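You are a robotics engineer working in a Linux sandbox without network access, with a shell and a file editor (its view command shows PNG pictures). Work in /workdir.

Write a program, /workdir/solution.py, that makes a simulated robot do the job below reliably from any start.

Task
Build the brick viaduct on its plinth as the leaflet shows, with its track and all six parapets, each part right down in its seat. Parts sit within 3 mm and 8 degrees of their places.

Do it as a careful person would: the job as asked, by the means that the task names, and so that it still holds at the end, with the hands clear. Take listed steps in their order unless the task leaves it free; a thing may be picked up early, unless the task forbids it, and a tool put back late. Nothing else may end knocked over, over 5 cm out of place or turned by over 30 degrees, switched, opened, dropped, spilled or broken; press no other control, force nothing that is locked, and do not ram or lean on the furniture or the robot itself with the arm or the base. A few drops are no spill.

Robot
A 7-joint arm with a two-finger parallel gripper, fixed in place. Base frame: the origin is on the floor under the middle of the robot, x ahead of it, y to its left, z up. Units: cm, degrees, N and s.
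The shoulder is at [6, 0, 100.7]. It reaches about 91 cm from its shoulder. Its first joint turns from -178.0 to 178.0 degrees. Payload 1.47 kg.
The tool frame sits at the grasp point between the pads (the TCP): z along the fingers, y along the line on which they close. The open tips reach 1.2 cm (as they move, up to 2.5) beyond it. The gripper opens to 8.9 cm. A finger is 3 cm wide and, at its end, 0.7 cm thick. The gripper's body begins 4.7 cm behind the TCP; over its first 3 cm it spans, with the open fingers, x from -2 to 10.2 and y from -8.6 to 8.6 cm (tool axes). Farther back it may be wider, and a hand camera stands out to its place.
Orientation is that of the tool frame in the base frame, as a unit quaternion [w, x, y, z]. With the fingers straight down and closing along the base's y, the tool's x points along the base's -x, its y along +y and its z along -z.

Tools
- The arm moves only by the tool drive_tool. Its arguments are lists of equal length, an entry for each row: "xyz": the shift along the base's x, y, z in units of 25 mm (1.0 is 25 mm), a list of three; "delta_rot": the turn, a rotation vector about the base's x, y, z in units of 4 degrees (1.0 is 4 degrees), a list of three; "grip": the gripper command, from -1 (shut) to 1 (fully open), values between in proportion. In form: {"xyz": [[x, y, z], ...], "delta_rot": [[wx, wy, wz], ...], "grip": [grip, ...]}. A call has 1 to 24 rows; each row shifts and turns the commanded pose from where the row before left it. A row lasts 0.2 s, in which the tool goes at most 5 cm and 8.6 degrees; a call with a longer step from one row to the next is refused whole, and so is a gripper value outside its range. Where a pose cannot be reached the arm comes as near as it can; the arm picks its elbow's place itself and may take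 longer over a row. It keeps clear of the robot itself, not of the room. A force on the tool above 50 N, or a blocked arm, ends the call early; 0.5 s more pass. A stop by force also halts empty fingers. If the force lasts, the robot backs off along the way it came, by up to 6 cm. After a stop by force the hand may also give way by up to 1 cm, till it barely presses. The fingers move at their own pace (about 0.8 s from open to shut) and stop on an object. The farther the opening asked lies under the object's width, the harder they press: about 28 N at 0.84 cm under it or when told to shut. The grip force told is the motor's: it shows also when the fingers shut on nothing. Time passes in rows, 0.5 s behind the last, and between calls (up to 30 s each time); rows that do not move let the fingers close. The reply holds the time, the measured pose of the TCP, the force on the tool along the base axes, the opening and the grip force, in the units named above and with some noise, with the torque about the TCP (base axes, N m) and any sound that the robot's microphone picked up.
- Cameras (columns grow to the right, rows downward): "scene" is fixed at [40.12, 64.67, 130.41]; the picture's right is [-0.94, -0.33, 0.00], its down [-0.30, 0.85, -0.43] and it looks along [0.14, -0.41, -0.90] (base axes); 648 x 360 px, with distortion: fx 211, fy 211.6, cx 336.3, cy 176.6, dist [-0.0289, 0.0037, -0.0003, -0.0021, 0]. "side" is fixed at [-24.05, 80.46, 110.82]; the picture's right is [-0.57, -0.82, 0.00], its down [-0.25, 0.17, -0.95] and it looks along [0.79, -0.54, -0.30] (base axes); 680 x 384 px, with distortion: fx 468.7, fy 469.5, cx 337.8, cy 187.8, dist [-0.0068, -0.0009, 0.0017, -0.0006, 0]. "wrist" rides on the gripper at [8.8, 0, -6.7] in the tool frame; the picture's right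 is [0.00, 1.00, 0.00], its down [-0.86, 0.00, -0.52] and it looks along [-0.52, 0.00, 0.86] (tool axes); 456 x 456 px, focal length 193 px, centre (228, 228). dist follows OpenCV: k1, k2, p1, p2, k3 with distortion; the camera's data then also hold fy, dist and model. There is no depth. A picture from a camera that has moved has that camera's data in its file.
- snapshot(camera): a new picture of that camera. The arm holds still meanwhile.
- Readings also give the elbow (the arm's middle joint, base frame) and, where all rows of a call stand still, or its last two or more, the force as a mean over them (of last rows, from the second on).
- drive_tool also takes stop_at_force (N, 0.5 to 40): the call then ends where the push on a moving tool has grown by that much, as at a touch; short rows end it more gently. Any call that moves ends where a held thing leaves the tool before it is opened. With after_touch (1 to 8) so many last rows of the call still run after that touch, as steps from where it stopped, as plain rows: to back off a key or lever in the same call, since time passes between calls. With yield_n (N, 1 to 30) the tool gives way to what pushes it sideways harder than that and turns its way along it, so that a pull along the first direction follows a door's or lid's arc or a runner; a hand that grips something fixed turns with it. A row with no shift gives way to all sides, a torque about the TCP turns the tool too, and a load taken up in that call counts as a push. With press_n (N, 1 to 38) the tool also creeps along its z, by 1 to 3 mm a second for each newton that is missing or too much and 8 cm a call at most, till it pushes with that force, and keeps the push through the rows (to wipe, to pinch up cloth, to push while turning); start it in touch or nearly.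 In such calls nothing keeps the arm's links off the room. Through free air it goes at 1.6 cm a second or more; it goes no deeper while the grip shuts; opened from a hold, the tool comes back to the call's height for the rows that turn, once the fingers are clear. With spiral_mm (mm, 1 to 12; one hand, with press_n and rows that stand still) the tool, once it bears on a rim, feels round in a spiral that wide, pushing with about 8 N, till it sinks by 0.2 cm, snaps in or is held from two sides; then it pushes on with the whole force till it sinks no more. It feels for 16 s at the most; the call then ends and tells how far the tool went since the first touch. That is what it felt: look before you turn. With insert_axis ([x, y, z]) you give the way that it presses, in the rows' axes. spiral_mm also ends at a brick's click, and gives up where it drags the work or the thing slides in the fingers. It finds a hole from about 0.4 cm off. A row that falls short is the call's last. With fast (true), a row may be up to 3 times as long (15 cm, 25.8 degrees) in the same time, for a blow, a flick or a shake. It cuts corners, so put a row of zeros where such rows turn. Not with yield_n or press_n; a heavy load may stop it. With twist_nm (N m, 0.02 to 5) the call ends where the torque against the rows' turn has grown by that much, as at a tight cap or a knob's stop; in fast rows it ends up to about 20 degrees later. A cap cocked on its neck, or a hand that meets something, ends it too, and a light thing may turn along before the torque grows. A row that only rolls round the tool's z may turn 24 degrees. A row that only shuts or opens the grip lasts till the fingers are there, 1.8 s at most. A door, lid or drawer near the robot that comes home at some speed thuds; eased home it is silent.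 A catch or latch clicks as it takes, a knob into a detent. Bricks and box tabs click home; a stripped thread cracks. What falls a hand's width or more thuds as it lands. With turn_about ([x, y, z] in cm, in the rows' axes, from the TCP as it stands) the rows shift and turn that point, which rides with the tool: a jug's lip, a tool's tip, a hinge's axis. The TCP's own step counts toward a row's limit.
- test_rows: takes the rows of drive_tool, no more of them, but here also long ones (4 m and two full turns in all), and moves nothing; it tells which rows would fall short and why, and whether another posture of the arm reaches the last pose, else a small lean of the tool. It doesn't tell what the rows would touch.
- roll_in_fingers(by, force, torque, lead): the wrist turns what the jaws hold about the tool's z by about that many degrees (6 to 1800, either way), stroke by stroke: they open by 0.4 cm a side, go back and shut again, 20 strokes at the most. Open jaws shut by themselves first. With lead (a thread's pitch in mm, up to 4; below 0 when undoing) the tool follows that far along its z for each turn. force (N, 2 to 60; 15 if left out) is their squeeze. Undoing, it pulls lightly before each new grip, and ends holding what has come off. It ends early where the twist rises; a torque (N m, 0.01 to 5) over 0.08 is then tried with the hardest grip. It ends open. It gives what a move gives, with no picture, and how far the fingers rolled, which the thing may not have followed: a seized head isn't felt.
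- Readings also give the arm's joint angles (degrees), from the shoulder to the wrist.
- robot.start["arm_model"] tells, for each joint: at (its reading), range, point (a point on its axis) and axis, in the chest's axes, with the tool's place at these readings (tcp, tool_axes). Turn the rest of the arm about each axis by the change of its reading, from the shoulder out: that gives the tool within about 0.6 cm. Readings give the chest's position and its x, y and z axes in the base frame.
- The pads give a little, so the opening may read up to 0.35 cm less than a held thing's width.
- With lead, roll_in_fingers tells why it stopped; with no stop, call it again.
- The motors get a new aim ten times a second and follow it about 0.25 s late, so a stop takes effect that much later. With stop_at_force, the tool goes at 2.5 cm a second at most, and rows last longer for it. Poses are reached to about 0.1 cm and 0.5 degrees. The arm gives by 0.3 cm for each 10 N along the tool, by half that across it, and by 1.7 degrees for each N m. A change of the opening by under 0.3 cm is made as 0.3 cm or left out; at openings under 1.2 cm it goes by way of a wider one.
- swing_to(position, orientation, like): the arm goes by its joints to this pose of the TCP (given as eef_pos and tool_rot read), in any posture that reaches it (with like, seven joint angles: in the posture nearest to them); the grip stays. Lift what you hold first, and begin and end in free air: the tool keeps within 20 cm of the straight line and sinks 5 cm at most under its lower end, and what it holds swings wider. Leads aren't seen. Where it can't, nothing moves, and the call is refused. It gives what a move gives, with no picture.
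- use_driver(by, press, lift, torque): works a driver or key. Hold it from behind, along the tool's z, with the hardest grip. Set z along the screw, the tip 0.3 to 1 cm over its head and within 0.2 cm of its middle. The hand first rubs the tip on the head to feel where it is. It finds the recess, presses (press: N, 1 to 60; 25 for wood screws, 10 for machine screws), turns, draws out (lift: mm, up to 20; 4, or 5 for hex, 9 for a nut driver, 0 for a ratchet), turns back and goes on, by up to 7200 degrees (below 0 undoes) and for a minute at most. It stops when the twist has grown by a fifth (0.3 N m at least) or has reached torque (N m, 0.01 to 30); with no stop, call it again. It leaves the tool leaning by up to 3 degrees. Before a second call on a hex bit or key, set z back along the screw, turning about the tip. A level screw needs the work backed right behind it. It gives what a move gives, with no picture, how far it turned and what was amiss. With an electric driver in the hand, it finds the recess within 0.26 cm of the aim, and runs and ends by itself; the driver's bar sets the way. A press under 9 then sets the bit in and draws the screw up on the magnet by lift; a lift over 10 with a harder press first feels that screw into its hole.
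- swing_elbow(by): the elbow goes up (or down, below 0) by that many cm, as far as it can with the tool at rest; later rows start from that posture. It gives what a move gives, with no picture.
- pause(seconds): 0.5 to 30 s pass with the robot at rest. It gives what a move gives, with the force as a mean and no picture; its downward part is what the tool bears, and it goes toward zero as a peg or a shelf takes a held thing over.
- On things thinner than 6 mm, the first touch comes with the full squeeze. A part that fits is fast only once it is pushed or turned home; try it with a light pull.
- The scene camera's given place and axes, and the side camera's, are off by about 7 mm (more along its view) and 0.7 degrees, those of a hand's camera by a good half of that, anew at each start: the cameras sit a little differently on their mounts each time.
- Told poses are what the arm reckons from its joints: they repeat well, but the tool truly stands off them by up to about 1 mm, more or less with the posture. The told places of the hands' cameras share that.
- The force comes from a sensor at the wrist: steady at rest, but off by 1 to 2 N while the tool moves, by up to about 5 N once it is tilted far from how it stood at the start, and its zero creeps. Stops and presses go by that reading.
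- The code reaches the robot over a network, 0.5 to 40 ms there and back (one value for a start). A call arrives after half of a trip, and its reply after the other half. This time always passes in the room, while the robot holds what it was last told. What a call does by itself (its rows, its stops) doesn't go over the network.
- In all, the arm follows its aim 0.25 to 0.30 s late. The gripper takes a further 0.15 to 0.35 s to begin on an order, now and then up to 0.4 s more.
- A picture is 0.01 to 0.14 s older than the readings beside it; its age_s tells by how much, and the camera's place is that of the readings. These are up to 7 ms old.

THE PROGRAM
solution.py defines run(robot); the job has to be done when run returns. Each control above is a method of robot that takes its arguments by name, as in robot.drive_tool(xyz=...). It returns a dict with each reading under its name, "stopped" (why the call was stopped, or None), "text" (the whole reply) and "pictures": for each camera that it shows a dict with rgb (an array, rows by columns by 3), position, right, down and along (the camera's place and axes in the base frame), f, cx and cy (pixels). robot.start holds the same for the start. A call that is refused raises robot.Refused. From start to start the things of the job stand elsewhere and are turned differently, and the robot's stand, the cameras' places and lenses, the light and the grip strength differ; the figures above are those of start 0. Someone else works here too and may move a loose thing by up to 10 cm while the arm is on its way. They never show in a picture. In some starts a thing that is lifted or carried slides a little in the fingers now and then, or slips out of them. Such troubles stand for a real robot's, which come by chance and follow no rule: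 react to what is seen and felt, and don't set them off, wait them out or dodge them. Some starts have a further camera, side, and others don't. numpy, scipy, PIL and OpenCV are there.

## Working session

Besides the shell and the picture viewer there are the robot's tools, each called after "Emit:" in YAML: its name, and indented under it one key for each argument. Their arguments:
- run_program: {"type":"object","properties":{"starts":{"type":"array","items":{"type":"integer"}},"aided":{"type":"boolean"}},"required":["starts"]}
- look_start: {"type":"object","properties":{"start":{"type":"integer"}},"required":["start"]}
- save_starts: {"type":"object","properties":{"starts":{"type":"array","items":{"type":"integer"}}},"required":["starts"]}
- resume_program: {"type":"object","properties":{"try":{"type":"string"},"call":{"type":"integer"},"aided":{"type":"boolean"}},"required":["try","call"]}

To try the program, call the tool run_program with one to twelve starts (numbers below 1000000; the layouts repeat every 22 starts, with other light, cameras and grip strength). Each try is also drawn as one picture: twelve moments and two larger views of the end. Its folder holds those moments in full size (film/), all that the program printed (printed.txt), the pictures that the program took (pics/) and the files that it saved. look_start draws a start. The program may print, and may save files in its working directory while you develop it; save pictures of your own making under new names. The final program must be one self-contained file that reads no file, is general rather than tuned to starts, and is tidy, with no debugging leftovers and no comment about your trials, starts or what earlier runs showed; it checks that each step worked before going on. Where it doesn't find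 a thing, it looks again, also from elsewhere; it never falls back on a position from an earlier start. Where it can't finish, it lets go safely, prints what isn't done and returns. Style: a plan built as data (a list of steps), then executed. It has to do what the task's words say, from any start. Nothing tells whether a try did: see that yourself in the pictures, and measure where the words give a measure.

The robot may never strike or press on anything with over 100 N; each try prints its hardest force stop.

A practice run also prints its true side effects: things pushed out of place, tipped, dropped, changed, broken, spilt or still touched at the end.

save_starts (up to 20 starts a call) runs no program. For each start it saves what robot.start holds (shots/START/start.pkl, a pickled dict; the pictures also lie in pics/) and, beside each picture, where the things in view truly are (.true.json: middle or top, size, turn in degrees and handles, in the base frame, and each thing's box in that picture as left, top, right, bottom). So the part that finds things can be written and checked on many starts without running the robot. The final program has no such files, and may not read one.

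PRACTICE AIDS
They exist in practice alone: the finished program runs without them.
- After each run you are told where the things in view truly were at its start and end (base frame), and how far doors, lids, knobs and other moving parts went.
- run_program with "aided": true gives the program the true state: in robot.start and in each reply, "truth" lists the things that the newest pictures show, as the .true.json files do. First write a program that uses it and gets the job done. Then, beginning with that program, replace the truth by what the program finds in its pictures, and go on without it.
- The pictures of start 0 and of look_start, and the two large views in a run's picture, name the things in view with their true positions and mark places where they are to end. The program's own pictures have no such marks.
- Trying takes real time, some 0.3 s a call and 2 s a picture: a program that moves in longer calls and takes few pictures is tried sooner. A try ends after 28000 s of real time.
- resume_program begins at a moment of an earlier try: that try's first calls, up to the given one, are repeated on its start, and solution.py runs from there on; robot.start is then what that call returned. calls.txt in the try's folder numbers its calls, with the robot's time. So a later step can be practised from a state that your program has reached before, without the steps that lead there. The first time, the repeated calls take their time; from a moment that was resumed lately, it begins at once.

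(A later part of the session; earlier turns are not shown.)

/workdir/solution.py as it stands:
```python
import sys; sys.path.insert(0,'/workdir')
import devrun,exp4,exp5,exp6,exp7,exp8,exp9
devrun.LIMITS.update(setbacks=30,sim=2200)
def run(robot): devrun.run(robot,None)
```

```bash
cd /workdir && cp final_041.py solution.py && cmp final_041.py solution.py && wc -l solution.py && python -m py_compile solution.py && echo ok && head -60 solution.py && ls
```

```text
2461 solution.py
ok
"""Builds the brick viaduct: finds each part, turns it upright if need be, seats it, checks it.

Lengths are in cm. A pose is a 4x4 matrix in the base frame. The "site" is the frame of the kit's
board: its origin lies on the board under the plinth's middle, x runs along the viaduct, y away
from the robot and z up. A part's frame has its origin in the middle of its foot.
"""
import contextlib
import functools
import itertools
from collections import Counter, namedtuple

import cv2
import numpy as np
from scipy.spatial.transform import Rotation

cv2.setNumThreads(1)
RANDOM = np.random.default_rng(0)

# ------------------------------------------------------------------------------------ geometry

X, Y, Z = np.eye(3)
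CORNERS = np.array(list(itertools.product((0, 1), repeat=3)))


def frame(rotation=np.eye(3), position=(0, 0, 0)):
    pose = np.eye(4)
    pose[:3, :3], pose[:3, 3] = rotation, position
    return pose


def shift(*offset):
    return frame(position=np.ravel(offset))


def spin(axis, degrees=1.0):
    return frame(cv2.Rodrigues(np.radians(np.asarray(axis, float) * degrees))[0])


def invert(pose):
    return frame(pose[:3, :3].T, -pose[:3, 3] @ pose[:3, :3])


def apply(pose, points):
    return points @ pose[:3, :3].T + pose[:3, 3]


def about(point, motion):
    """The motion, carried out about a point instead of the origin."""
    return shift(point) @ motion @ shift(-np.asarray(point))


def unit(vector):
    return vector / (np.linalg.norm(vector, axis=-1, keepdims=True) + 1e-12)


def turn_between(start, end):
    """The rotation vector, in degrees, that takes one pose's orientation to the other's."""
    return np.degrees(Rotation.from_matrix(end[:3, :3] @ start[:3, :3].T).as_rotvec())


__pycache__
baseline_030.py
big.py
cal.pkl
chk.py
col.pkl
dev.py
devrun.py
dg.sh
dq.sh
e041.txt
e042.txt
ed.py
ends.py
exp1.py
exp2.py
exp3.py
exp4.py
exp5.py
exp6.py
exp7.py
exp8.py
exp9.py
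final_041.py
kin.py
lay.py
m
m1.py
m2.py
m3.py
mc
mc.py
mc1.txt
mc2.txt
mc3.txt
meas.py
mk.sh
mkdev.sh
mkfinal.sh
mont.py
mq.py
n
o1.txt
o2.txt
ov.py
pics
prof
q1.py
q10.py
q11.py
q12.py
q13.py
q14.py
q15.py
q16.py
q17.py
q18.py
q19.py
q2.py
q20.py
q21.py
q22.py
q23.py
q24.py
q25.py
q26.py
q27.py
q28.py
q29.py
q3.py
q30.py
q31.py
q32.py
q33.py
q34.py
q35.py
q36.py
q37.py
q38.py
q39.py
q4.py
q5.py
q6.py
q7.py
q8.py
q9.py
reg.py
rr.py
runs
sh.py
sheet.py
shots
solution.py
src
src_final041
src_v1
src_v10
src_v11
src_v2
src_v3
src_v4
src_v5
src_v6
src_v7
src_v8
src_v9
start0
t1.py
t10.py
t11.py
t12.py
t13.py
t14.py
t2.py
t3.py
t4.py
t5.py
t6.py
t7.py
t8.py
t9.py
top.pkl
tr.py
v
via.py
```

Emit:
run_program:
  starts: [451,452,453,454,455,468]
  aided: false

```text
start 451: the program ran to its end; ended at 1001 s after 650 calls; force stops 0; side effects: none; picture: runs/044_start451/film.png
truly, at the start (base frame, cm): viaduct abutment middle [24.8, 59.4, 81.6], turned 110.0 degrees; viaduct pier middle [11.8, 59.2, 80.6], turned -138.0 degrees; viaduct track middle [21.2, 33.9, 76.3], turned -45.0 degrees; viaduct abutment middle [21.2, 65.1, 81.6], turned -45.0 degrees; viaduct pier middle [15.1, 72.2, 80.6], turned -45.0 degrees; viaduct track middle [33.2, 21.9, 76.3], turned -45.0 degrees; viaduct arch middle [60.8, 25.5, 77.6], turned -45.0 degrees; deck slab middle [0.4, 59.8, 75.8], turned 29.0 degrees; parapet wall middle [53.2, 8.8, 76.0], turned -47.0 degrees; parapet wall middle [52.6, 0.4, 76.4], turned -45.0 degrees; viaduct arch middle [69.1, 14.9, 77.6], turned 128.0 degrees; deck slab middle [6.7, 50.6, 75.8], turned 45.0 degrees; parapet wall middle [68.9, 4.1, 74.8], turned 90.0 degrees; parapet wall middle [55.4, 3.3, 76.4], turned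 -45.0 degrees; viaduct arch middle [53.0, 19.4, 77.6], turned -32.0 degrees; deck slab middle [19.2, 54.2, 75.8], turned -47.0 degrees
truly, at the end (base frame, cm): viaduct abutment middle [48.5, 28.7, 83.0], turned 135.0 degrees; viaduct pier middle [35.0, 42.1, 82.0], turned -45.0 degrees; viaduct track middle [33.5, 43.7, 88.5], turned -45.0 degrees; viaduct abutment middle [28.0, 49.2, 83.0], turned -45.0 degrees; viaduct pier middle [41.4, 35.8, 82.0], turned -45.0 degrees; viaduct track middle [43.1, 34.2, 88.5], turned -45.0 degrees; viaduct arch middle [31.8, 45.3, 85.2], turned -45.0 degrees; deck slab middle [31.8, 45.4, 87.8], turned -45.0 degrees; parapet wall middle [43.1, 31.0, 88.8], turned -45.0 degrees; parapet wall middle [39.9, 40.6, 88.8], turned -44.0 degrees; viaduct arch middle [38.2, 39.0, 85.2], turned 135.0 degrees; deck slab middle [44.6, 32.6, 87.8], turned -45.0 degrees; parapet wall middle [46.2, 34.3, 88.8], turned 135.0 degrees; parapet wall middle [36.7, 37.3, 88.8], turned -44.0 degrees; viaduct arch middle [44.6, 32.6, 85.2], turned -45.0 degrees; deck slab middle [38.3, 39.0, 87.8], turned -44.0 degrees
the left pier does not go into its seat
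the viaduct is built

start 452: the program ran to its end; ended at 1002 s after 610 calls; force stops 0; side effects: none; picture: runs/044_start452/film.png
truly, at the start (base frame, cm): viaduct abutment middle [39.0, 37.9, 81.6], turned -54.0 degrees; viaduct pier middle [32.5, 44.7, 80.6], turned -137.0 degrees; viaduct track middle [38.9, 16.3, 76.3], turned -45.0 degrees; viaduct abutment middle [38.9, 47.4, 81.6], turned -45.0 degrees; viaduct pier middle [45.5, 43.2, 80.6], turned -140.0 degrees; viaduct track middle [50.9, 4.2, 76.3], turned -45.0 degrees; viaduct arch middle [78.5, 7.8, 77.6], turned -45.0 degrees; deck slab middle [28.8, 50.7, 75.8], turned -139.0 degrees; parapet wall middle [61.9, -8.9, 76.4], turned -45.0 degrees; parapet wall middle [70.3, -17.3, 76.4], turned -45.0 degrees; viaduct arch middle [84.2, -2.2, 77.6], turned 130.0 degrees; deck slab middle [24.4, 32.9, 75.8], turned 45.0 degrees; parapet wall middle [64.8, -6.1, 76.4], turned -45.0 degrees; parapet wall middle [84.0, -14.5, 74.3], turned 64.0 degrees; viaduct arch middle [71.5, 3.2, 77.6], turned 106.0 degrees; deck slab middle [30.4, 26.9, 75.8], turned 45.0 degrees
truly, at the end (base frame, cm): viaduct abutment middle [66.1, 11.0, 83.0], turned 135.0 degrees; viaduct pier middle [59.1, 18.0, 82.0], turned 135.0 degrees; viaduct track middle [60.7, 16.4, 88.5], turned -45.0 degrees; viaduct abutment middle [45.7, 31.5, 83.0], turned -45.0 degrees; viaduct pier middle [52.7, 24.4, 82.0], turned 135.0 degrees; viaduct track middle [51.1, 26.1, 88.5], turned -45.0 degrees; viaduct arch middle [55.9, 21.2, 85.2], turned -45.0 degrees; deck slab middle [55.9, 21.2, 87.8], turned 135.0 degrees; parapet wall middle [51.2, 29.2, 88.8], turned -45.0 degrees; parapet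 wall middle [57.6, 22.8, 88.8], turned -45.0 degrees; viaduct arch middle [62.3, 14.8, 85.2], turned 135.0 degrees; deck slab middle [49.6, 27.6, 87.8], turned 135.0 degrees; parapet wall middle [63.9, 16.4, 88.8], turned -45.0 degrees; parapet wall middle [60.6, 13.2, 88.8], turned 135.0 degrees; viaduct arch middle [49.6, 27.6, 85.2], turned 135.0 degrees; deck slab middle [62.3, 14.8, 87.8], turned -45.0 degrees
the viaduct is built

start 453: the program ran to its end; ended at 964 s after 592 calls; force stops 0; side effects: none; picture: runs/044_start453/film.png
truly, at the start (base frame, cm): viaduct abutment middle [24.0, 49.6, 81.6], turned -135.0 degrees; viaduct pier middle [17.3, 47.6, 80.6], turned -95.0 degrees; viaduct track middle [35.4, 19.8, 76.3], turned -45.0 degrees; viaduct abutment middle [37.8, 45.5, 81.6], turned 44.0 degrees; viaduct pier middle [31.7, 40.7, 80.6], turned 121.0 degrees; viaduct track middle [47.4, 7.8, 76.3], turned -45.0 degrees; viaduct arch middle [75.0, 11.3, 77.6], turned -45.0 degrees; deck slab middle [10.0, 42.6, 75.8], turned 130.0 degrees; parapet wall middle [58.4, -5.4, 76.4], turned -45.0 degrees; parapet wall middle [66.8, -13.7, 76.4], turned -45.0 degrees; viaduct arch middle [84.4, -1.7, 77.6], turned 37.0 degrees; deck slab middle [20.9, 36.4, 75.8], turned 45.0 degrees; parapet wall middle [74.9, 0.5, 76.0], turned -54.0 degrees; parapet wall middle [75.9, -15.5, 75.1], turned 123.0 degrees; viaduct arch middle [67.5, 6.4, 77.6], turned 59.0 degrees; deck slab middle [26.9, 30.4, 75.8], turned 45.0 degrees
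truly, at the end (base frame, cm): viaduct abutment middle [62.6, 14.5, 83.0], turned 134.0 degrees; viaduct pier middle [55.5, 21.6, 82.0], turned -45.0 degrees; viaduct track middle [57.2, 20.0, 88.5], turned -45.0 degrees; viaduct abutment middle [42.1, 35.0, 83.0], turned -45.0 degrees; viaduct pier middle [49.2, 27.9, 82.0], turned 135.0 degrees; viaduct track middle [47.6, 29.6, 88.5], turned -45.0 degrees; viaduct arch middle [52.4, 24.8, 85.2], turned -45.0 degrees; deck slab middle [52.4, 24.8, 87.8], turned 135.0 degrees; parapet wall middle [54.0, 26.4, 88.8], turned -45.0 degrees; parapet wall middle [60.3, 19.9, 88.8], turned -45.0 degrees; viaduct arch middle [58.8, 18.4, 85.2], turned -45.0 degrees; deck slab middle [46.0, 31.2, 87.8], turned 135.0 degrees; parapet wall middle [47.7, 32.8, 88.8], turned -45.0 degrees; parapet wall middle [57.1, 16.7, 88.8], turned -45.0 degrees; viaduct arch middle [46.0, 31.2, 85.2], turned 135.0 degrees; deck slab middle [58.8, 18.4, 87.8], turned 135.0 degrees
the viaduct is built

start 454: the program ran to its end; ended at 1207 s after 751 calls; force stops 0; side effects: none; picture: runs/044_start454/film.png
truly, at the start (base frame, cm): viaduct abutment middle [61.0, 39.0, 81.6], turned -90.0 degrees; viaduct pier middle [35.0, 37.3, 80.6], turned 92.0 degrees; viaduct track middle [39.0, 9.0, 76.3], turned -90.0 degrees; viaduct abutment middle [58.6, 32.8, 81.6], turned 2.0 degrees; viaduct pier middle [56.1, 23.5, 80.6], turned -41.0 degrees; viaduct track middle [39.0, -8.0, 76.3], turned -90.0 degrees; viaduct arch middle [61.0, -25.0, 77.6], turned -90.0 degrees; deck slab middle [43.5, 40.5, 75.8], turned 84.0 degrees; parapet wall middle [37.5, -25.1, 76.4], turned -90.0 degrees; parapet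 wall middle [37.5, -36.9, 76.4], turned -90.0 degrees; viaduct arch middle [61.0, -36.5, 77.6], turned -90.0 degrees; deck slab middle [40.5, 31.0, 75.8], turned 0.0 degrees; parapet wall middle [41.5, -25.1, 76.4], turned -90.0 degrees; parapet wall middle [41.5, -36.9, 76.4], turned -90.0 degrees; viaduct arch middle [52.8, -26.0, 77.6], turned 130.0 degrees; deck slab middle [40.5, 22.5, 75.8], turned 0.0 degrees
truly, at the end (base frame, cm): viaduct abutment middle [54.5, 15.0, 83.0], turned -90.0 degrees; viaduct pier middle [54.5, 5.0, 82.0], turned 90.0 degrees; viaduct track middle [54.6, 7.3, 88.5], turned -90.0 degrees; viaduct abutment middle [54.5, -13.9, 83.0], turned 90.0 degrees; viaduct pier middle [54.5, -4.0, 82.0], turned -90.0 degrees; viaduct track middle [54.5, -6.3, 88.5], turned -90.0 degrees; viaduct arch middle [54.5, 0.5, 85.2], turned -90.0 degrees; deck slab middle [54.5, 0.5, 87.8], turned 90.0 degrees; parapet wall middle [56.8, 0.5, 88.8], turned -90.0 degrees; parapet wall middle [56.8, -8.4, 88.8], turned -90.0 degrees; viaduct arch middle [54.6, 9.6, 85.2], turned -90.0 degrees; deck slab middle [54.6, 9.6, 87.8], turned 90.0 degrees; parapet wall middle [56.9, 9.6, 88.8], turned -90.0 degrees; parapet wall middle [52.3, 9.6, 88.8], turned -91.0 degrees; viaduct arch middle [54.6, -8.5, 85.2], turned 90.0 degrees; deck slab middle [54.6, -8.4, 87.8], turned -90.0 degrees
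the parapet has left the fingers
the parapet has left the fingers
the parapet has left the fingers
the viaduct is built

start 455: the program ran to its end; ended at 1231 s after 781 calls; force stops 0; side effects: none; picture: runs/044_start455/film.png
truly, at the start (base frame, cm): viaduct abutment middle [28.8, 44.7, 81.6], turned -54.0 degrees; viaduct pier middle [16.0, 54.6, 75.0], turned -26.0 degrees; viaduct track middle [38.9, 16.3, 76.3], turned -45.0 degrees; viaduct abutment middle [33.5, 50.0, 81.6], turned 144.0 degrees; viaduct pier middle [41.5, 40.7, 80.6], turned 48.0 degrees; viaduct track middle [50.9, 4.2, 76.3], turned -45.0 degrees; viaduct arch middle [78.5, 7.8, 77.6], turned -45.0 degrees; deck slab middle [12.0, 37.1, 75.8], turned -65.0 degrees; parapet wall middle [61.9, -8.9, 76.4], turned -45.0 degrees; parapet wall middle [70.3, -17.3, 76.4], turned -45.0 degrees; viaduct arch middle [86.6, -0.4, 77.6], turned -45.0 degrees; deck slab middle [24.4, 32.9, 75.8], turned 45.0 degrees; parapet wall middle [78.6, -21.8, 74.8], turned 33.0 degrees; parapet wall middle [82.5, -8.8, 76.0], turned 73.0 degrees; viaduct arch middle [74.2, 2.3, 77.6], turned -53.0 degrees; deck slab middle [30.4, 26.9, 75.8], turned 45.0 degrees
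truly, at the end (base frame, cm): viaduct abutment middle [45.6, 31.5, 83.0], turned -45.0 degrees; viaduct pier middle [59.1, 18.0, 82.0], turned 135.0 degrees; viaduct track middle [51.1, 26.0, 88.5], turned -45.0 degrees; viaduct abutment middle [66.1, 10.9, 83.0], turned 135.0 degrees; viaduct pier middle [52.7, 24.4, 82.0], turned 135.0 degrees; viaduct track middle [60.7, 16.4, 88.5], turned -45.0 degrees; viaduct arch middle [55.9, 21.2, 85.2], turned -45.0 degrees; deck slab middle [55.9, 21.2, 87.8], turned -45.0 degrees; parapet wall middle [51.2, 29.2, 88.8], turned -45.0 degrees; parapet wall middle [57.5, 22.8, 88.8], turned -45.0 degrees; viaduct arch middle [62.3, 14.8, 85.2], turned -45.0 degrees; deck slab middle [49.5, 27.6, 87.8], turned 135.0 degrees; parapet wall middle [54.3, 19.7, 88.8], turned 135.0 degrees; parapet wall middle [60.7, 13.2, 88.8], turned -45.0 degrees; viaduct arch middle [49.5, 27.6, 85.2], turned -45.0 degrees; deck slab middle [62.3, 14.8, 87.8], turned 135.0 degrees
the abutment has left the fingers
the arch has left the fingers
the parapet has left the fingers
the parapet has left the fingers
the viaduct is built

start 468: the program ran to its end; ended at 1018 s after 632 calls; force stops 0; side effects: none; picture: runs/044_start468/film.png
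truly, at the start (base frame, cm): viaduct abutment middle [16.9, 52.4, 81.6], turned 138.0 degrees; viaduct pier middle [16.7, 68.2, 80.6], turned -12.0 degrees; viaduct track middle [28.3, 33.9, 76.3], turned -45.0 degrees; viaduct abutment middle [28.1, 62.4, 81.6], turned 31.0 degrees; viaduct pier middle [27.4, 51.5, 80.6], turned 104.0 degrees; viaduct track middle [40.3, 21.9, 76.3], turned -45.0 degrees; viaduct arch middle [67.9, 25.5, 77.6], turned -45.0 degrees; deck slab middle [6.3, 60.2, 75.8], turned 22.0 degrees; parapet wall middle [51.3, 8.8, 76.4], turned -45.0 degrees; parapet wall middle [59.7, 0.4, 76.4], turned -45.0 degrees; viaduct arch middle [79.8, 12.8, 77.6], turned 41.0 degrees; deck slab middle [9.3, 46.9, 75.8], turned 39.0 degrees; parapet wall middle [68.9, 10.1, 76.0], turned -142.0 degrees; parapet wall middle [66.3, 2.0, 76.0], turned -46.0 degrees; viaduct arch middle [61.6, 12.7, 77.6], turned -144.0 degrees; deck slab middle [19.8, 44.5, 75.8], turned 45.0 degrees
truly, at the end (base frame, cm): viaduct abutment middle [55.5, 28.6, 83.0], turned 135.0 degrees; viaduct pier middle [42.1, 42.1, 82.0], turned -45.0 degrees; viaduct track middle [40.5, 43.8, 88.5], turned -45.0 degrees; viaduct abutment middle [35.0, 49.2, 83.0], turned -45.0 degrees; viaduct pier middle [48.5, 35.7, 82.0], turned 135.0 degrees; viaduct track middle [50.1, 34.2, 88.5], turned -45.0 degrees; viaduct arch middle [38.9, 45.3, 85.2], turned -45.0 degrees; deck slab middle [45.3, 39.0, 87.8], turned -45.0 degrees; parapet wall middle [40.5, 47.0, 88.8], turned -45.0 degrees; parapet wall middle [46.9, 40.6, 88.8], turned -45.0 degrees; viaduct arch middle [51.7, 32.6, 85.2], turned -45.0 degrees; deck slab middle [38.8, 45.3, 87.8], turned -45.0 degrees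; parapet wall middle [37.2, 43.6, 88.8], turned 135.0 degrees; parapet wall middle [43.6, 37.4, 88.8], turned -45.0 degrees; viaduct arch middle [45.3, 39.0, 85.2], turned 135.0 degrees; deck slab middle [51.7, 32.6, 87.8], turned -45.0 degrees
the parapet has left the fingers
the viaduct is built
```

```bash
cd /workdir && cat chk.py && cat ends.py && head -c 600 e042.txt
```

```text
"""end errors against the ideal places: paste 'truly, at the end' lines in a file; the frame is the plinth's, from the tracks' stands at the start"""
import re,sys,numpy as np
IDEAL={'viaduct abutment':[(-14.5,0,83.0),(14.5,0,83.0)],'viaduct pier':[(-4.5,0,82),(4.5,0,82)],'viaduct arch':[(x,0,85.2) for x in (-9,0,9)],'deck slab':[(x,0,87.8) for x in (-9,0,9)],'viaduct track':[(-6.75,0,88.5),(6.75,0,88.5)],'parapet wall':[(x,y,88.8) for x in (-9,0,9) for y in (-2.3,2.3)]}
for line in open(sys.argv[1]):
    s,rest=line.split(':',1)
    P=[(n.strip(),np.array(eval(p)),float(t)) for n,p,t in re.findall(r'([a-z ]+) middle (\[[^\]]*\]), turned (-?[\d.]+)',rest)]
    legs=[p for n,p,t in P if n in('viaduct abutment','viaduct pier')]; o=np.mean(legs,0); a=np.radians(round(next(t for n,p,t in P if n=='viaduct pier')/45)*45)
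    R=np.array([[np.cos(a),np.sin(a)],[-np.sin(a),np.cos(a)]]); E=[]
    for n,p,t in P:
        q=np.r_[R@(p-o)[:2],p[2]]; E.append((min(np.linalg.norm(q-i) for i in IDEAL[n]),abs((t-np.degrees(a)+90)%180-90),n))
    print(s,len(P),'parts; worst %.2f cm (%s), %.0f deg'%(max(E)[0],max(E)[2],max(e[1] for e in E)))
import sys,glob,cv2,numpy as np,os
ims=[]
for d in sorted(sum((glob.glob('runs/'+p) for p in sys.argv[1:]),[])):
    f=sorted(glob.glob(d+'/pics/*_wrist.png'),key=lambda p:int(os.path.basename(p).split('_')[0]))[-4]
    im=cv2.imread(f)[:340].copy(); cv2.putText(im,d[-3:],(5,20),0,0.7,(0,255,255),2); ims.append(im)
while len(ims)%4: ims.append(0*ims[0])
cv2.imwrite('v/m.png',np.vstack([np.hstack(ims[i:i+4]) for i in range(0,len(ims),4)]))
440: viaduct abutment middle [69.6, 21.6, 83.0], turned 135.0 degrees; viaduct pier middle [62.6, 28.7, 82.0], turned 135.0 degrees; viaduct track middle [54.7, 36.6, 88.5], turned -45.0 degrees; viaduct abutment middle [49.2, 42.1, 83.0], turned -45.0 degrees; viaduct pier middle [56.2, 35.0, 82.0], turned -45.0 degrees; viaduct track middle [64.3, 27.1, 88.5], turned -45.0 degrees; viaduct arch middle [59.5, 31.9, 85.2], turned 135.0 degrees; deck slab middle [65.8, 25.5, 87.8], turned 135.0 degrees; parapet wall middle [61.2, 33.5, 88.8], turned -45.0 degrees; parapet wall middle [64.2, 23.
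```

```bash
cd /workdir && ls runs/044_start451 && for s in 451 452 453 454 455 468; do echo "== $s"; cat runs/044_start$s/printed.txt; done
```

```text
calls.txt
film
film.png
pics
printed.txt
solution.py
== 451
the left pier does not go into its seat
the viaduct is built
== 452
the viaduct is built
== 453
the viaduct is built
== 454
the parapet has left the fingers
the parapet has left the fingers
the parapet has left the fingers
the viaduct is built
== 455
the abutment has left the fingers
the arch has left the fingers
the parapet has left the fingers
the parapet has left the fingers
the viaduct is built
== 468
the parapet has left the fingers
the viaduct is built
```

```bash
cd /workdir && cat > e044.txt <<'EOF'
451: viaduct abutment middle [48.5, 28.7, 83.0], turned 135.0 degrees; viaduct pier middle [35.0, 42.1, 82.0], turned -45.0 degrees; viaduct track middle [33.5, 43.7, 88.5], turned -45.0 degrees; viaduct abutment middle [28.0, 49.2, 83.0], turned -45.0 degrees; viaduct pier middle [41.4, 35.8, 82.0], turned -45.0 degrees; viaduct track middle [43.1, 34.2, 88.5], turned -45.0 degrees; viaduct arch middle [31.8, 45.3, 85.2], turned -45.0 degrees; deck slab middle [31.8, 45.4, 87.8], turned -45.0 degrees; parapet wall middle [43.1, 31.0, 88.8], turned -45.0 degrees; parapet wall middle [39.9, 40.6, 88.8], turned -44.0 degrees; viaduct arch middle [38.2, 39.0, 85.2], turned 135.0 degrees; deck slab middle [44.6, 32.6, 87.8], turned -45.0 degrees; parapet wall middle [46.2, 34.3, 88.8], turned 135.0 degrees; parapet wall middle [36.7, 37.3, 88.8], turned -44.0 degrees; viaduct arch middle [44.6, 32.6, 85.2], turned -45.0 degrees; deck slab middle [38.3, 39.0, 87.8], turned -44.0 degrees
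452: viaduct abutment middle [66.1, 11.0, 83.0], turned 135.0 degrees; viaduct pier middle [59.1, 18.0, 82.0], turned 135.0 degrees; viaduct track middle [60.7, 16.4, 88.5], turned -45.0 degrees; viaduct abutment middle [45.7, 31.5, 83.0], turned -45.0 degrees; viaduct pier middle [52.7, 24.4, 82.0], turned 135.0 degrees; viaduct track middle [51.1, 26.1, 88.5], turned -45.0 degrees; viaduct arch middle [55.9, 21.2, 85.2], turned -45.0 degrees; deck slab middle [55.9, 21.2, 87.8], turned 135.0 degrees; parapet wall middle [51.2, 29.2, 88.8], turned -45.0 degrees; parapet wall middle [57.6, 22.8, 88.8], turned -45.0 degrees; viaduct arch middle [62.3, 14.8, 85.2], turned 135.0 degrees; deck slab middle [49.6, 27.6, 87.8], turned 135.0 degrees; parapet wall middle [63.9, 16.4, 88.8], turned -45.0 degrees; parapet wall middle [60.6, 13.2, 88.8], turned 135.0 degrees; viaduct arch middle [49.6, 27.6, 85.2], turned 135.0 degrees; deck slab middle [62.3, 14.8, 87.8], turned -45.0 degrees
453: viaduct abutment middle [62.6, 14.5, 83.0], turned 134.0 degrees; viaduct pier middle [55.5, 21.6, 82.0], turned -45.0 degrees; viaduct track middle [57.2, 20.0, 88.5], turned -45.0 degrees; viaduct abutment middle [42.1, 35.0, 83.0], turned -45.0 degrees; viaduct pier middle [49.2, 27.9, 82.0], turned 135.0 degrees; viaduct track middle [47.6, 29.6, 88.5], turned -45.0 degrees; viaduct arch middle [52.4, 24.8, 85.2], turned -45.0 degrees; deck slab middle [52.4, 24.8, 87.8], turned 135.0 degrees; parapet wall middle [54.0, 26.4, 88.8], turned -45.0 degrees; parapet wall middle [60.3, 19.9, 88.8], turned -45.0 degrees; viaduct arch middle [58.8, 18.4, 85.2], turned -45.0 degrees; deck slab middle [46.0, 31.2, 87.8], turned 135.0 degrees; parapet wall middle [47.7, 32.8, 88.8], turned -45.0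 degrees; parapet wall middle [57.1, 16.7, 88.8], turned -45.0 degrees; viaduct arch middle [46.0, 31.2, 85.2], turned 135.0 degrees; deck slab middle [58.8, 18.4, 87.8], turned 135.0 degrees
454: viaduct abutment middle [54.5, 15.0, 83.0], turned -90.0 degrees; viaduct pier middle [54.5, 5.0, 82.0], turned 90.0 degrees; viaduct track middle [54.6, 7.3, 88.5], turned -90.0 degrees; viaduct abutment middle [54.5, -13.9, 83.0], turned 90.0 degrees; viaduct pier middle [54.5, -4.0, 82.0], turned -90.0 degrees; viaduct track middle [54.5, -6.3, 88.5], turned -90.0 degrees; viaduct arch middle [54.5, 0.5, 85.2], turned -90.0 degrees; deck slab middle [54.5, 0.5, 87.8], turned 90.0 degrees; parapet wall middle [56.8, 0.5, 88.8], turned -90.0 degrees; parapet wall middle [56.8, -8.4, 88.8], turned -90.0 degrees; viaduct arch middle [54.6, 9.6, 85.2], turned -90.0 degrees; deck slab middle [54.6, 9.6, 87.8], turned 90.0 degrees; parapet wall middle [56.9, 9.6, 88.8], turned -90.0 degrees; parapet wall middle [52.3, 9.6, 88.8], turned -91.0 degrees; viaduct arch middle [54.6, -8.5, 85.2], turned 90.0 degrees; deck slab middle [54.6, -8.4, 87.8], turned -90.0 degrees
455: viaduct abutment middle [45.6, 31.5, 83.0], turned -45.0 degrees; viaduct pier middle [59.1, 18.0, 82.0], turned 135.0 degrees; viaduct track middle [51.1, 26.0, 88.5], turned -45.0 degrees; viaduct abutment middle [66.1, 10.9, 83.0], turned 135.0 degrees; viaduct pier middle [52.7, 24.4, 82.0], turned 135.0 degrees; viaduct track middle [60.7, 16.4, 88.5], turned -45.0 degrees; viaduct arch middle [55.9, 21.2, 85.2], turned -45.0 degrees; deck slab middle [55.9, 21.2, 87.8], turned -45.0 degrees; parapet wall middle [51.2, 29.2, 88.8], turned -45.0 degrees; parapet wall middle [57.5, 22.8, 88.8], turned -45.0 degrees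; viaduct arch middle [62.3, 14.8, 85.2], turned -45.0 degrees; deck slab middle [49.5, 27.6, 87.8], turned 135.0 degrees; parapet wall middle [54.3, 19.7, 88.8], turned 135.0 degrees; parapet wall middle [60.7, 13.2, 88.8], turned -45.0 degrees; viaduct arch middle [49.5, 27.6, 85.2], turned -45.0 degrees; deck slab middle [62.3, 14.8, 87.8], turned 135.0 degrees
468: viaduct abutment middle [55.5, 28.6, 83.0], turned 135.0 degrees; viaduct pier middle [42.1, 42.1, 82.0], turned -45.0 degrees; viaduct track middle [40.5, 43.8, 88.5], turned -45.0 degrees; viaduct abutment middle [35.0, 49.2, 83.0], turned -45.0 degrees; viaduct pier middle [48.5, 35.7, 82.0], turned 135.0 degrees; viaduct track middle [50.1, 34.2, 88.5], turned -45.0 degrees; viaduct arch middle [38.9, 45.3, 85.2], turned -45.0 degrees; deck slab middle [45.3, 39.0, 87.8], turned -45.0 degrees; parapet wall middle [40.5, 47.0, 88.8], turned -45.0 degrees; parapet wall middle [46.9, 40.6, 88.8], turned -45.0 degrees; viaduct arch middle [51.7, 32.6, 85.2], turned -45.0 degrees; deck slab middle [38.8, 45.3, 87.8], turned -45.0 degrees; parapet wall middle [37.2, 43.6, 88.8], turned 135.0 degrees; parapet wall middle [43.6, 37.4, 88.8], turned -45.0 degrees; viaduct arch middle [45.3, 39.0, 85.2], turned 135.0 degrees; deck slab middle [51.7, 32.6, 87.8], turned -45.0 degrees
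EOF
python chk.py e044.txt; python ends.py '044_*'; cmp solution.py runs/044_start451/solution.py && echo same
```

```text
451 16 parts; worst 0.14 cm (parapet wall), 1 deg
452 16 parts; worst 0.11 cm (viaduct track), 0 deg
453 16 parts; worst 0.12 cm (parapet wall), 1 deg
454 16 parts; worst 0.13 cm (deck slab), 1 deg
455 16 parts; worst 0.14 cm (parapet wall), 0 deg
468 16 parts; worst 0.14 cm (parapet wall), 0 deg
same
```

View /workdir/v/m.png

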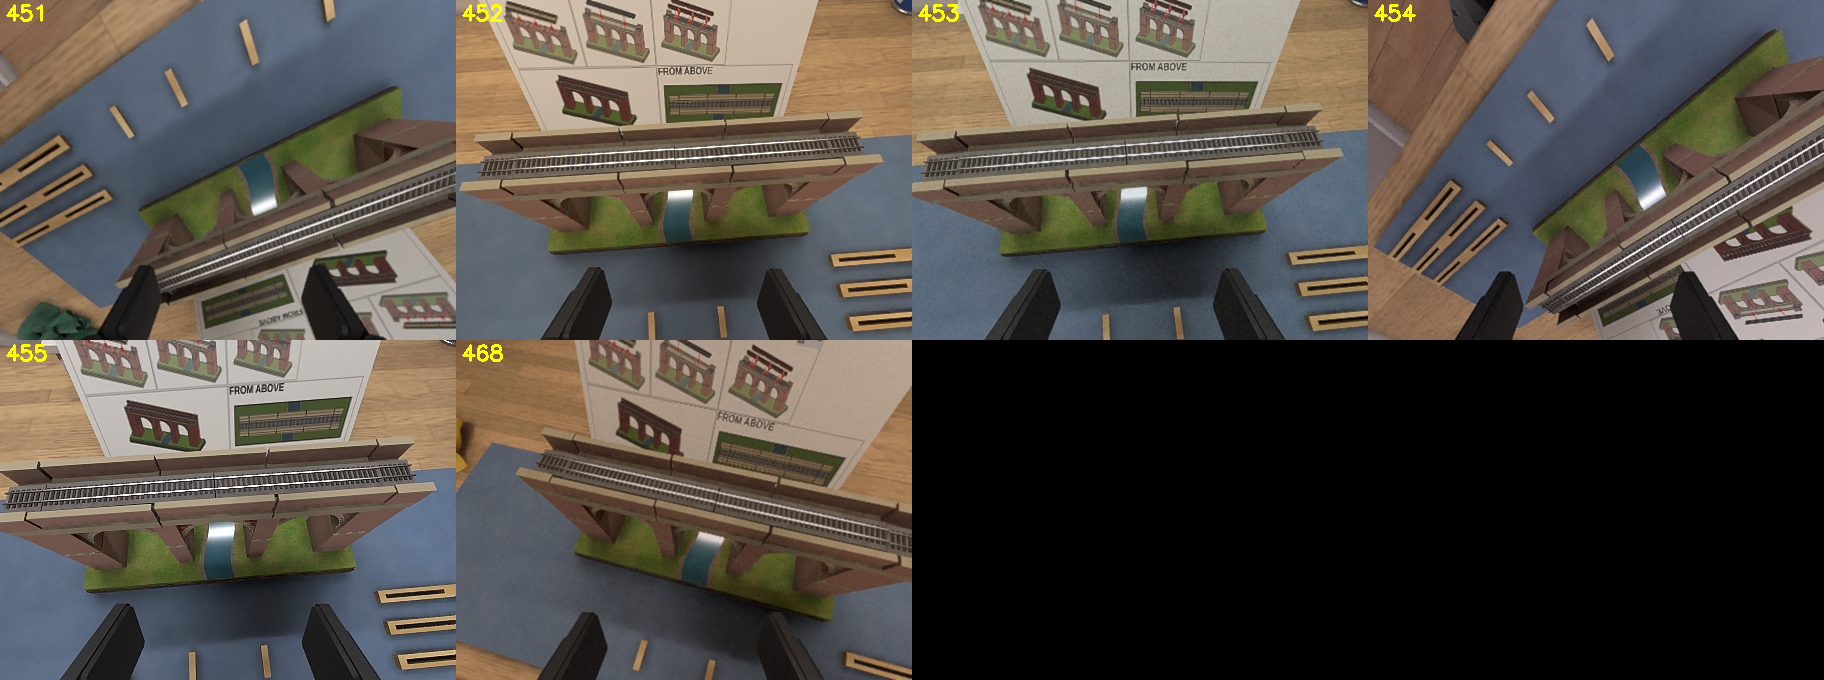

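View /workdir/runs/044_start451/film.png

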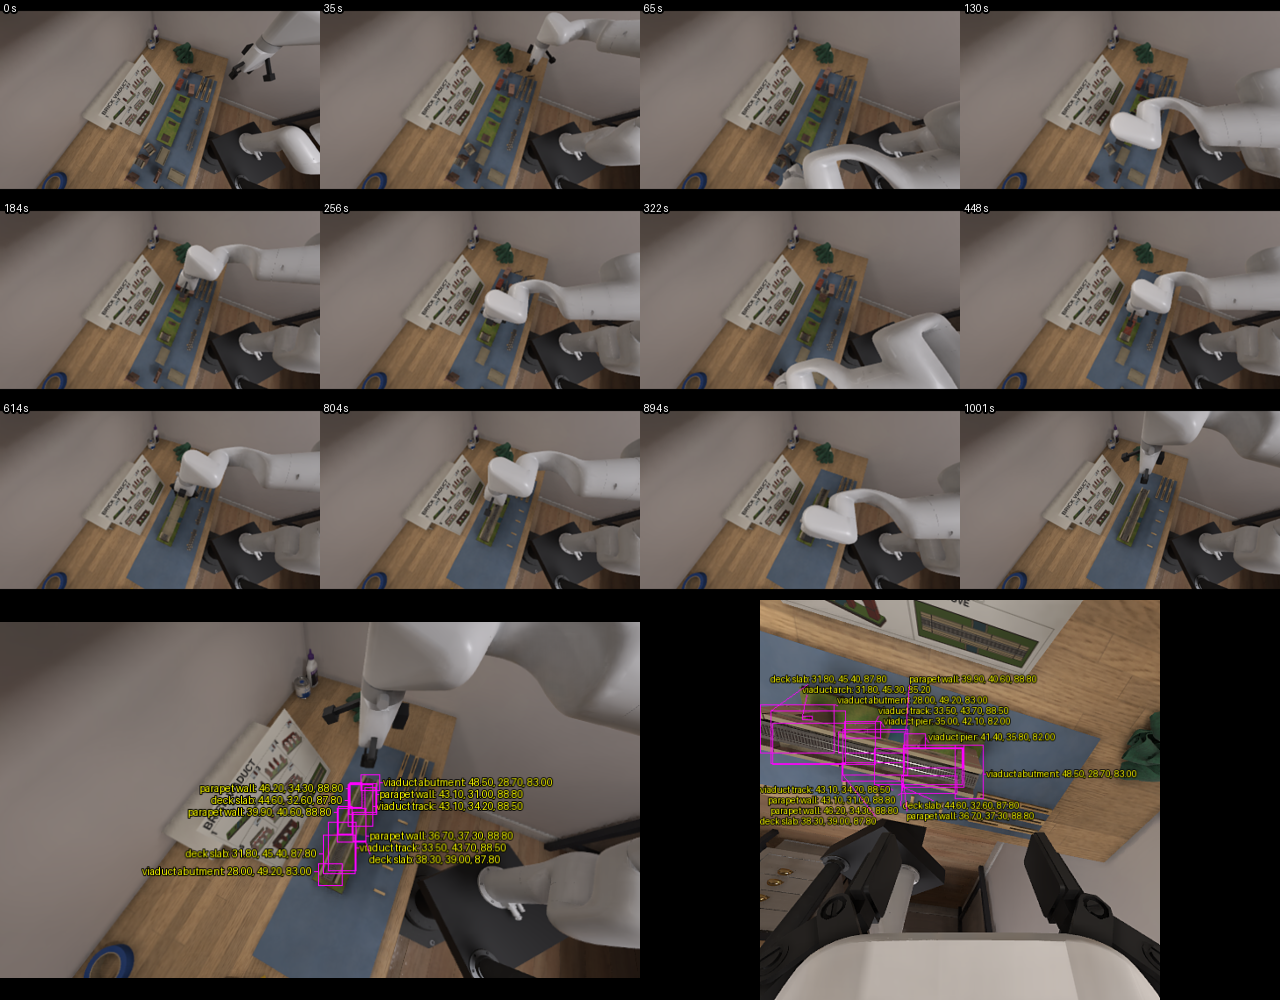

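```bash
cd /workdir && python - <<'EOF'
import glob,cv2,numpy as np,os
rows=[]
for s in (451,454):
    fs=sorted(glob.glob(f'runs/044_start{s}/pics/*_wrist.png'),key=lambda p:int(os.path.basename(p).split('_')[0]))[-8:]
    ims=[]
    for f in fs:
        im=cv2.imread(f)[:380].copy(); cv2.putText(im,f'{s} '+os.path.basename(f)[:4],(5,20),0,0.7,(0,255,255),2); ims.append(im)
    rows+= [np.hstack(ims[:4]),np.hstack(ims[4:])]
cv2.imwrite('v/m2.png',np.vstack(rows))
EOF
awk 'NR>=95 && NR<=200' runs/044_start451/calls.txt | cut -c1-170; grep -n "does not go into" -B45 -A12 solution.py | sed -n 1,120p
```

```text
95 169.8 s snapshot
96 170.7 s drive_tool
97 171.9 s drive_tool
98 174.6 s drive_tool
99 176.1 s drive_tool
100 177.6 s drive_tool
101 177.7 s snapshot
102 178.6 s drive_tool
103 180.2 s drive_tool
104 181.6 s drive_tool
105 184.2 s drive_tool
106 185.0 s drive_tool
107 188.5 s drive_tool
108 189.5 s drive_tool
109 193.0 s swing_to
110 195.8 s drive_tool
111 195.8 s snapshot
112 196.6 s drive_tool
113 199.2 s drive_tool
114 200.5 s drive_tool
115 201.9 s drive_tool
116 203.7 s drive_tool
117 205.7 s swing_to
118 206.8 s drive_tool
119 210.6 s drive_tool
120 210.6 s snapshot
121 211.4 s drive_tool
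122 212.6 s drive_tool
123 214.2 s drive_tool
124 215.2 s drive_tool
125 215.2 s snapshot
126 216.0 s drive_tool
127 217.2 s drive_tool
128 218.6 s drive_tool
129 219.5 s drive_tool
130 219.6 s snapshot
131 220.4 s drive_tool
132 221.5 s drive_tool
133 223.2 s drive_tool
134 224.2 s drive_tool
135 224.2 s snapshot
136 225.0 s drive_tool
137 226.2 s drive_tool
138 227.7 s drive_tool
139 228.7 s drive_tool
140 228.7 s snapshot
141 229.5 s drive_tool
142 230.7 s drive_tool
143 232.3 s drive_tool
144 233.2 s drive_tool
145 233.3 s snapshot
146 234.1 s drive_tool
147 235.4 s drive_tool
148 236.9 s drive_tool
149 237.8 s drive_tool
150 237.8 s snapshot
151 238.8 s drive_tool
152 240.0 s drive_tool
153 241.3 s drive_tool
154 242.2 s drive_tool
155 242.3 s snapshot
156 243.1 s drive_tool
157 245.1 s drive_tool
158 246.3 s drive_tool
159 247.3 s drive_tool
160 247.3 s snapshot
161 248.1 s drive_tool
162 249.3 s drive_tool
163 250.9 s drive_tool
164 252.0 s drive_tool
165 252.0 s snapshot
166 252.8 s drive_tool
167 254.0 s drive_tool
168 255.3 s drive_tool
169 256.4 s drive_tool
170 256.4 s snapshot
171 257.2 s drive_tool
172 258.4 s drive_tool
173 260.0 s drive_tool
174 260.9 s drive_tool
175 261.9 s drive_tool
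176 261.9 s snapshot
177 263.9 s drive_tool
178 267.0 s swing_to
179 268.5 s drive_tool
180 271.4 s drive_tool
181 271.5 s snapshot
182 272.5 s drive_tool
183 274.3 s drive_tool
184 276.9 s drive_tool
185 278.0 s drive_tool
186 279.5 s drive_tool
187 280.4 s drive_tool
188 281.6 s drive_tool
189 283.0 s swing_to
190 283.0 s snapshot
191 285.7 s swing_to
192 285.8 s snapshot
193 291.9 s swing_to
194 291.9 s snapshot
195 294.6 s swing_to
196 294.6 s snapshot
197 298.1 s swing_to
198 298.1 s snapshot
199 300.4 s swing_to
200 300.4 s snapshot
2191-        grasp = Grasp(invert(hand.held.pose), hand.reading["width"], True, 0)
2192-        spots = self.planner.free_spots(hand.load)
2193-        if wish is not None:
2194-            spots.insert(0, shift(*(wish.middle - world.site[:3, 3]) * (1, 1, 0)) @ world.site)
2195-        place = self.planner.place_for(hand.load, grasp, spots)
2196-        if place is None:
2197-            self.put_down_here()
2198-            raise Setback("there is no good place to put a part down", world.loose[-1])
2199-        goal = place[1]
2200-        hand.travel(shift(0, 0, 3) @ goal @ invert(hand.held.pose), world.obstacles())
2201-        self.check_hold(hand.look(world.mount))
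2202-        hand.drive(shift(0, 0, 2.5) @ goal @ invert(hand.held.pose), step=0.4, touch=3)
2203-        hand.feel(world.obstacles(), beyond=2.0)
2204-        body = self.let_go(0.6)
2205-        world.loose.append(levelled(body, world.site[2, 3]))
2206-        world.inspect(world.loose[-1])
2207-
2208-    def insert(self, step, goal):
2209-        """Lines the held part up over its seat and lowers it, feeling round if it lands on the rim."""
2210-        hand, world, fit = self.hand, self.world, FITS[step.kind]
2211-        flip = spin(Z, 180 * (goal[:3, 0] @ self.seat_of(step)[:3, 0] < 0))
2212-        hand.travel(shift(0, 0, fit.hover) @ goal @ invert(hand.held.pose), world.obstacles())
2213-        rims, on_end, height = [], 0, fit.hover
2214-        while len(rims) < len(fit.probes) and on_end < len(END_PROBES):
2215-            view = hand.look(world.mount)
2216-            self.check_hold(view)
2217-            seat = self.seat_of(step, view)
2218-            tool = seat @ shift(*END_PROBES[on_end] + fit.probes[len(rims)], 0) @ flip @ invert(hand.held.pose)
2219-            hover = shift(0, 0, height) @ tool
2220-            askew = np.linalg.norm(turn_between(hand.aim, tool)) > 15
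2221-            if askew or clearance(hand.solids(hover), world.obstacles()) < -0.3:
2222-                break
2223-            hand.centre_on(hover)
2224-            gap = hand.sink_to(tool[2, 3])
2225-            sunk = gap < 0.6 * fit.rim or hand.pose[2, 3] < max(rims, default=-np.inf) - 0.75 * fit.rim
2226-            if sunk or (fit.channel and gap < fit.end_stop):
2227-                return self.let_go(0.4, sweep=not sunk)
2228-            if gap < fit.end_stop:
2229-                rims.append(hand.pose[2, 3])
2230-            elif rims:
2231-                rims.append(-np.inf)
2232-            else:
2233-                on_end += 1
2234-            height = max(height, min(gap + min(fit.rim, 0.8) + 0.4, fit.hover + 2))
2235-            hand.nudge(0, 0, tool[2, 3] + height - hand.aim[2, 3], step=1.0)
2236:        raise Setback(f"the {step.name} does not go into its seat", part(step.kind, goal))
2237-
2238-    def touch_top(self, body, along, obstacles):
2239-        """Presses on a part with the shut fingers, which stay there; tells how much higher it is than thought."""
2240-        hand = self.hand
2241-        top = apply(body.pose, body.shape.hull[1] * Z + along * X)
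2242-        lengthwise = body.pose[:3, 0] * (1, 1, 0) * np.sign(body.pose[:3, 0] @ hand.aim[:3, 0])
2243-        above = shift(top + (1.3 + tip_reach(0)) * Z) @ frame(np.column_stack(
2244-            [unit(lengthwise), np.cross(-Z, unit(lengthwise)), -Z]))
2245-        if np.linalg.norm(turn_between(hand.aim, above)) < 45 and np.linalg.norm((above - hand.aim)[:3, 3]) < 10:
2246-            hand.drive(shift(0, 0, max(above[2, 3] - hand.aim[2, 3], 0)) @ hand.aim, above, step=2.0)
2247-        else:
2248-            hand.travel(above, obstacles)
```

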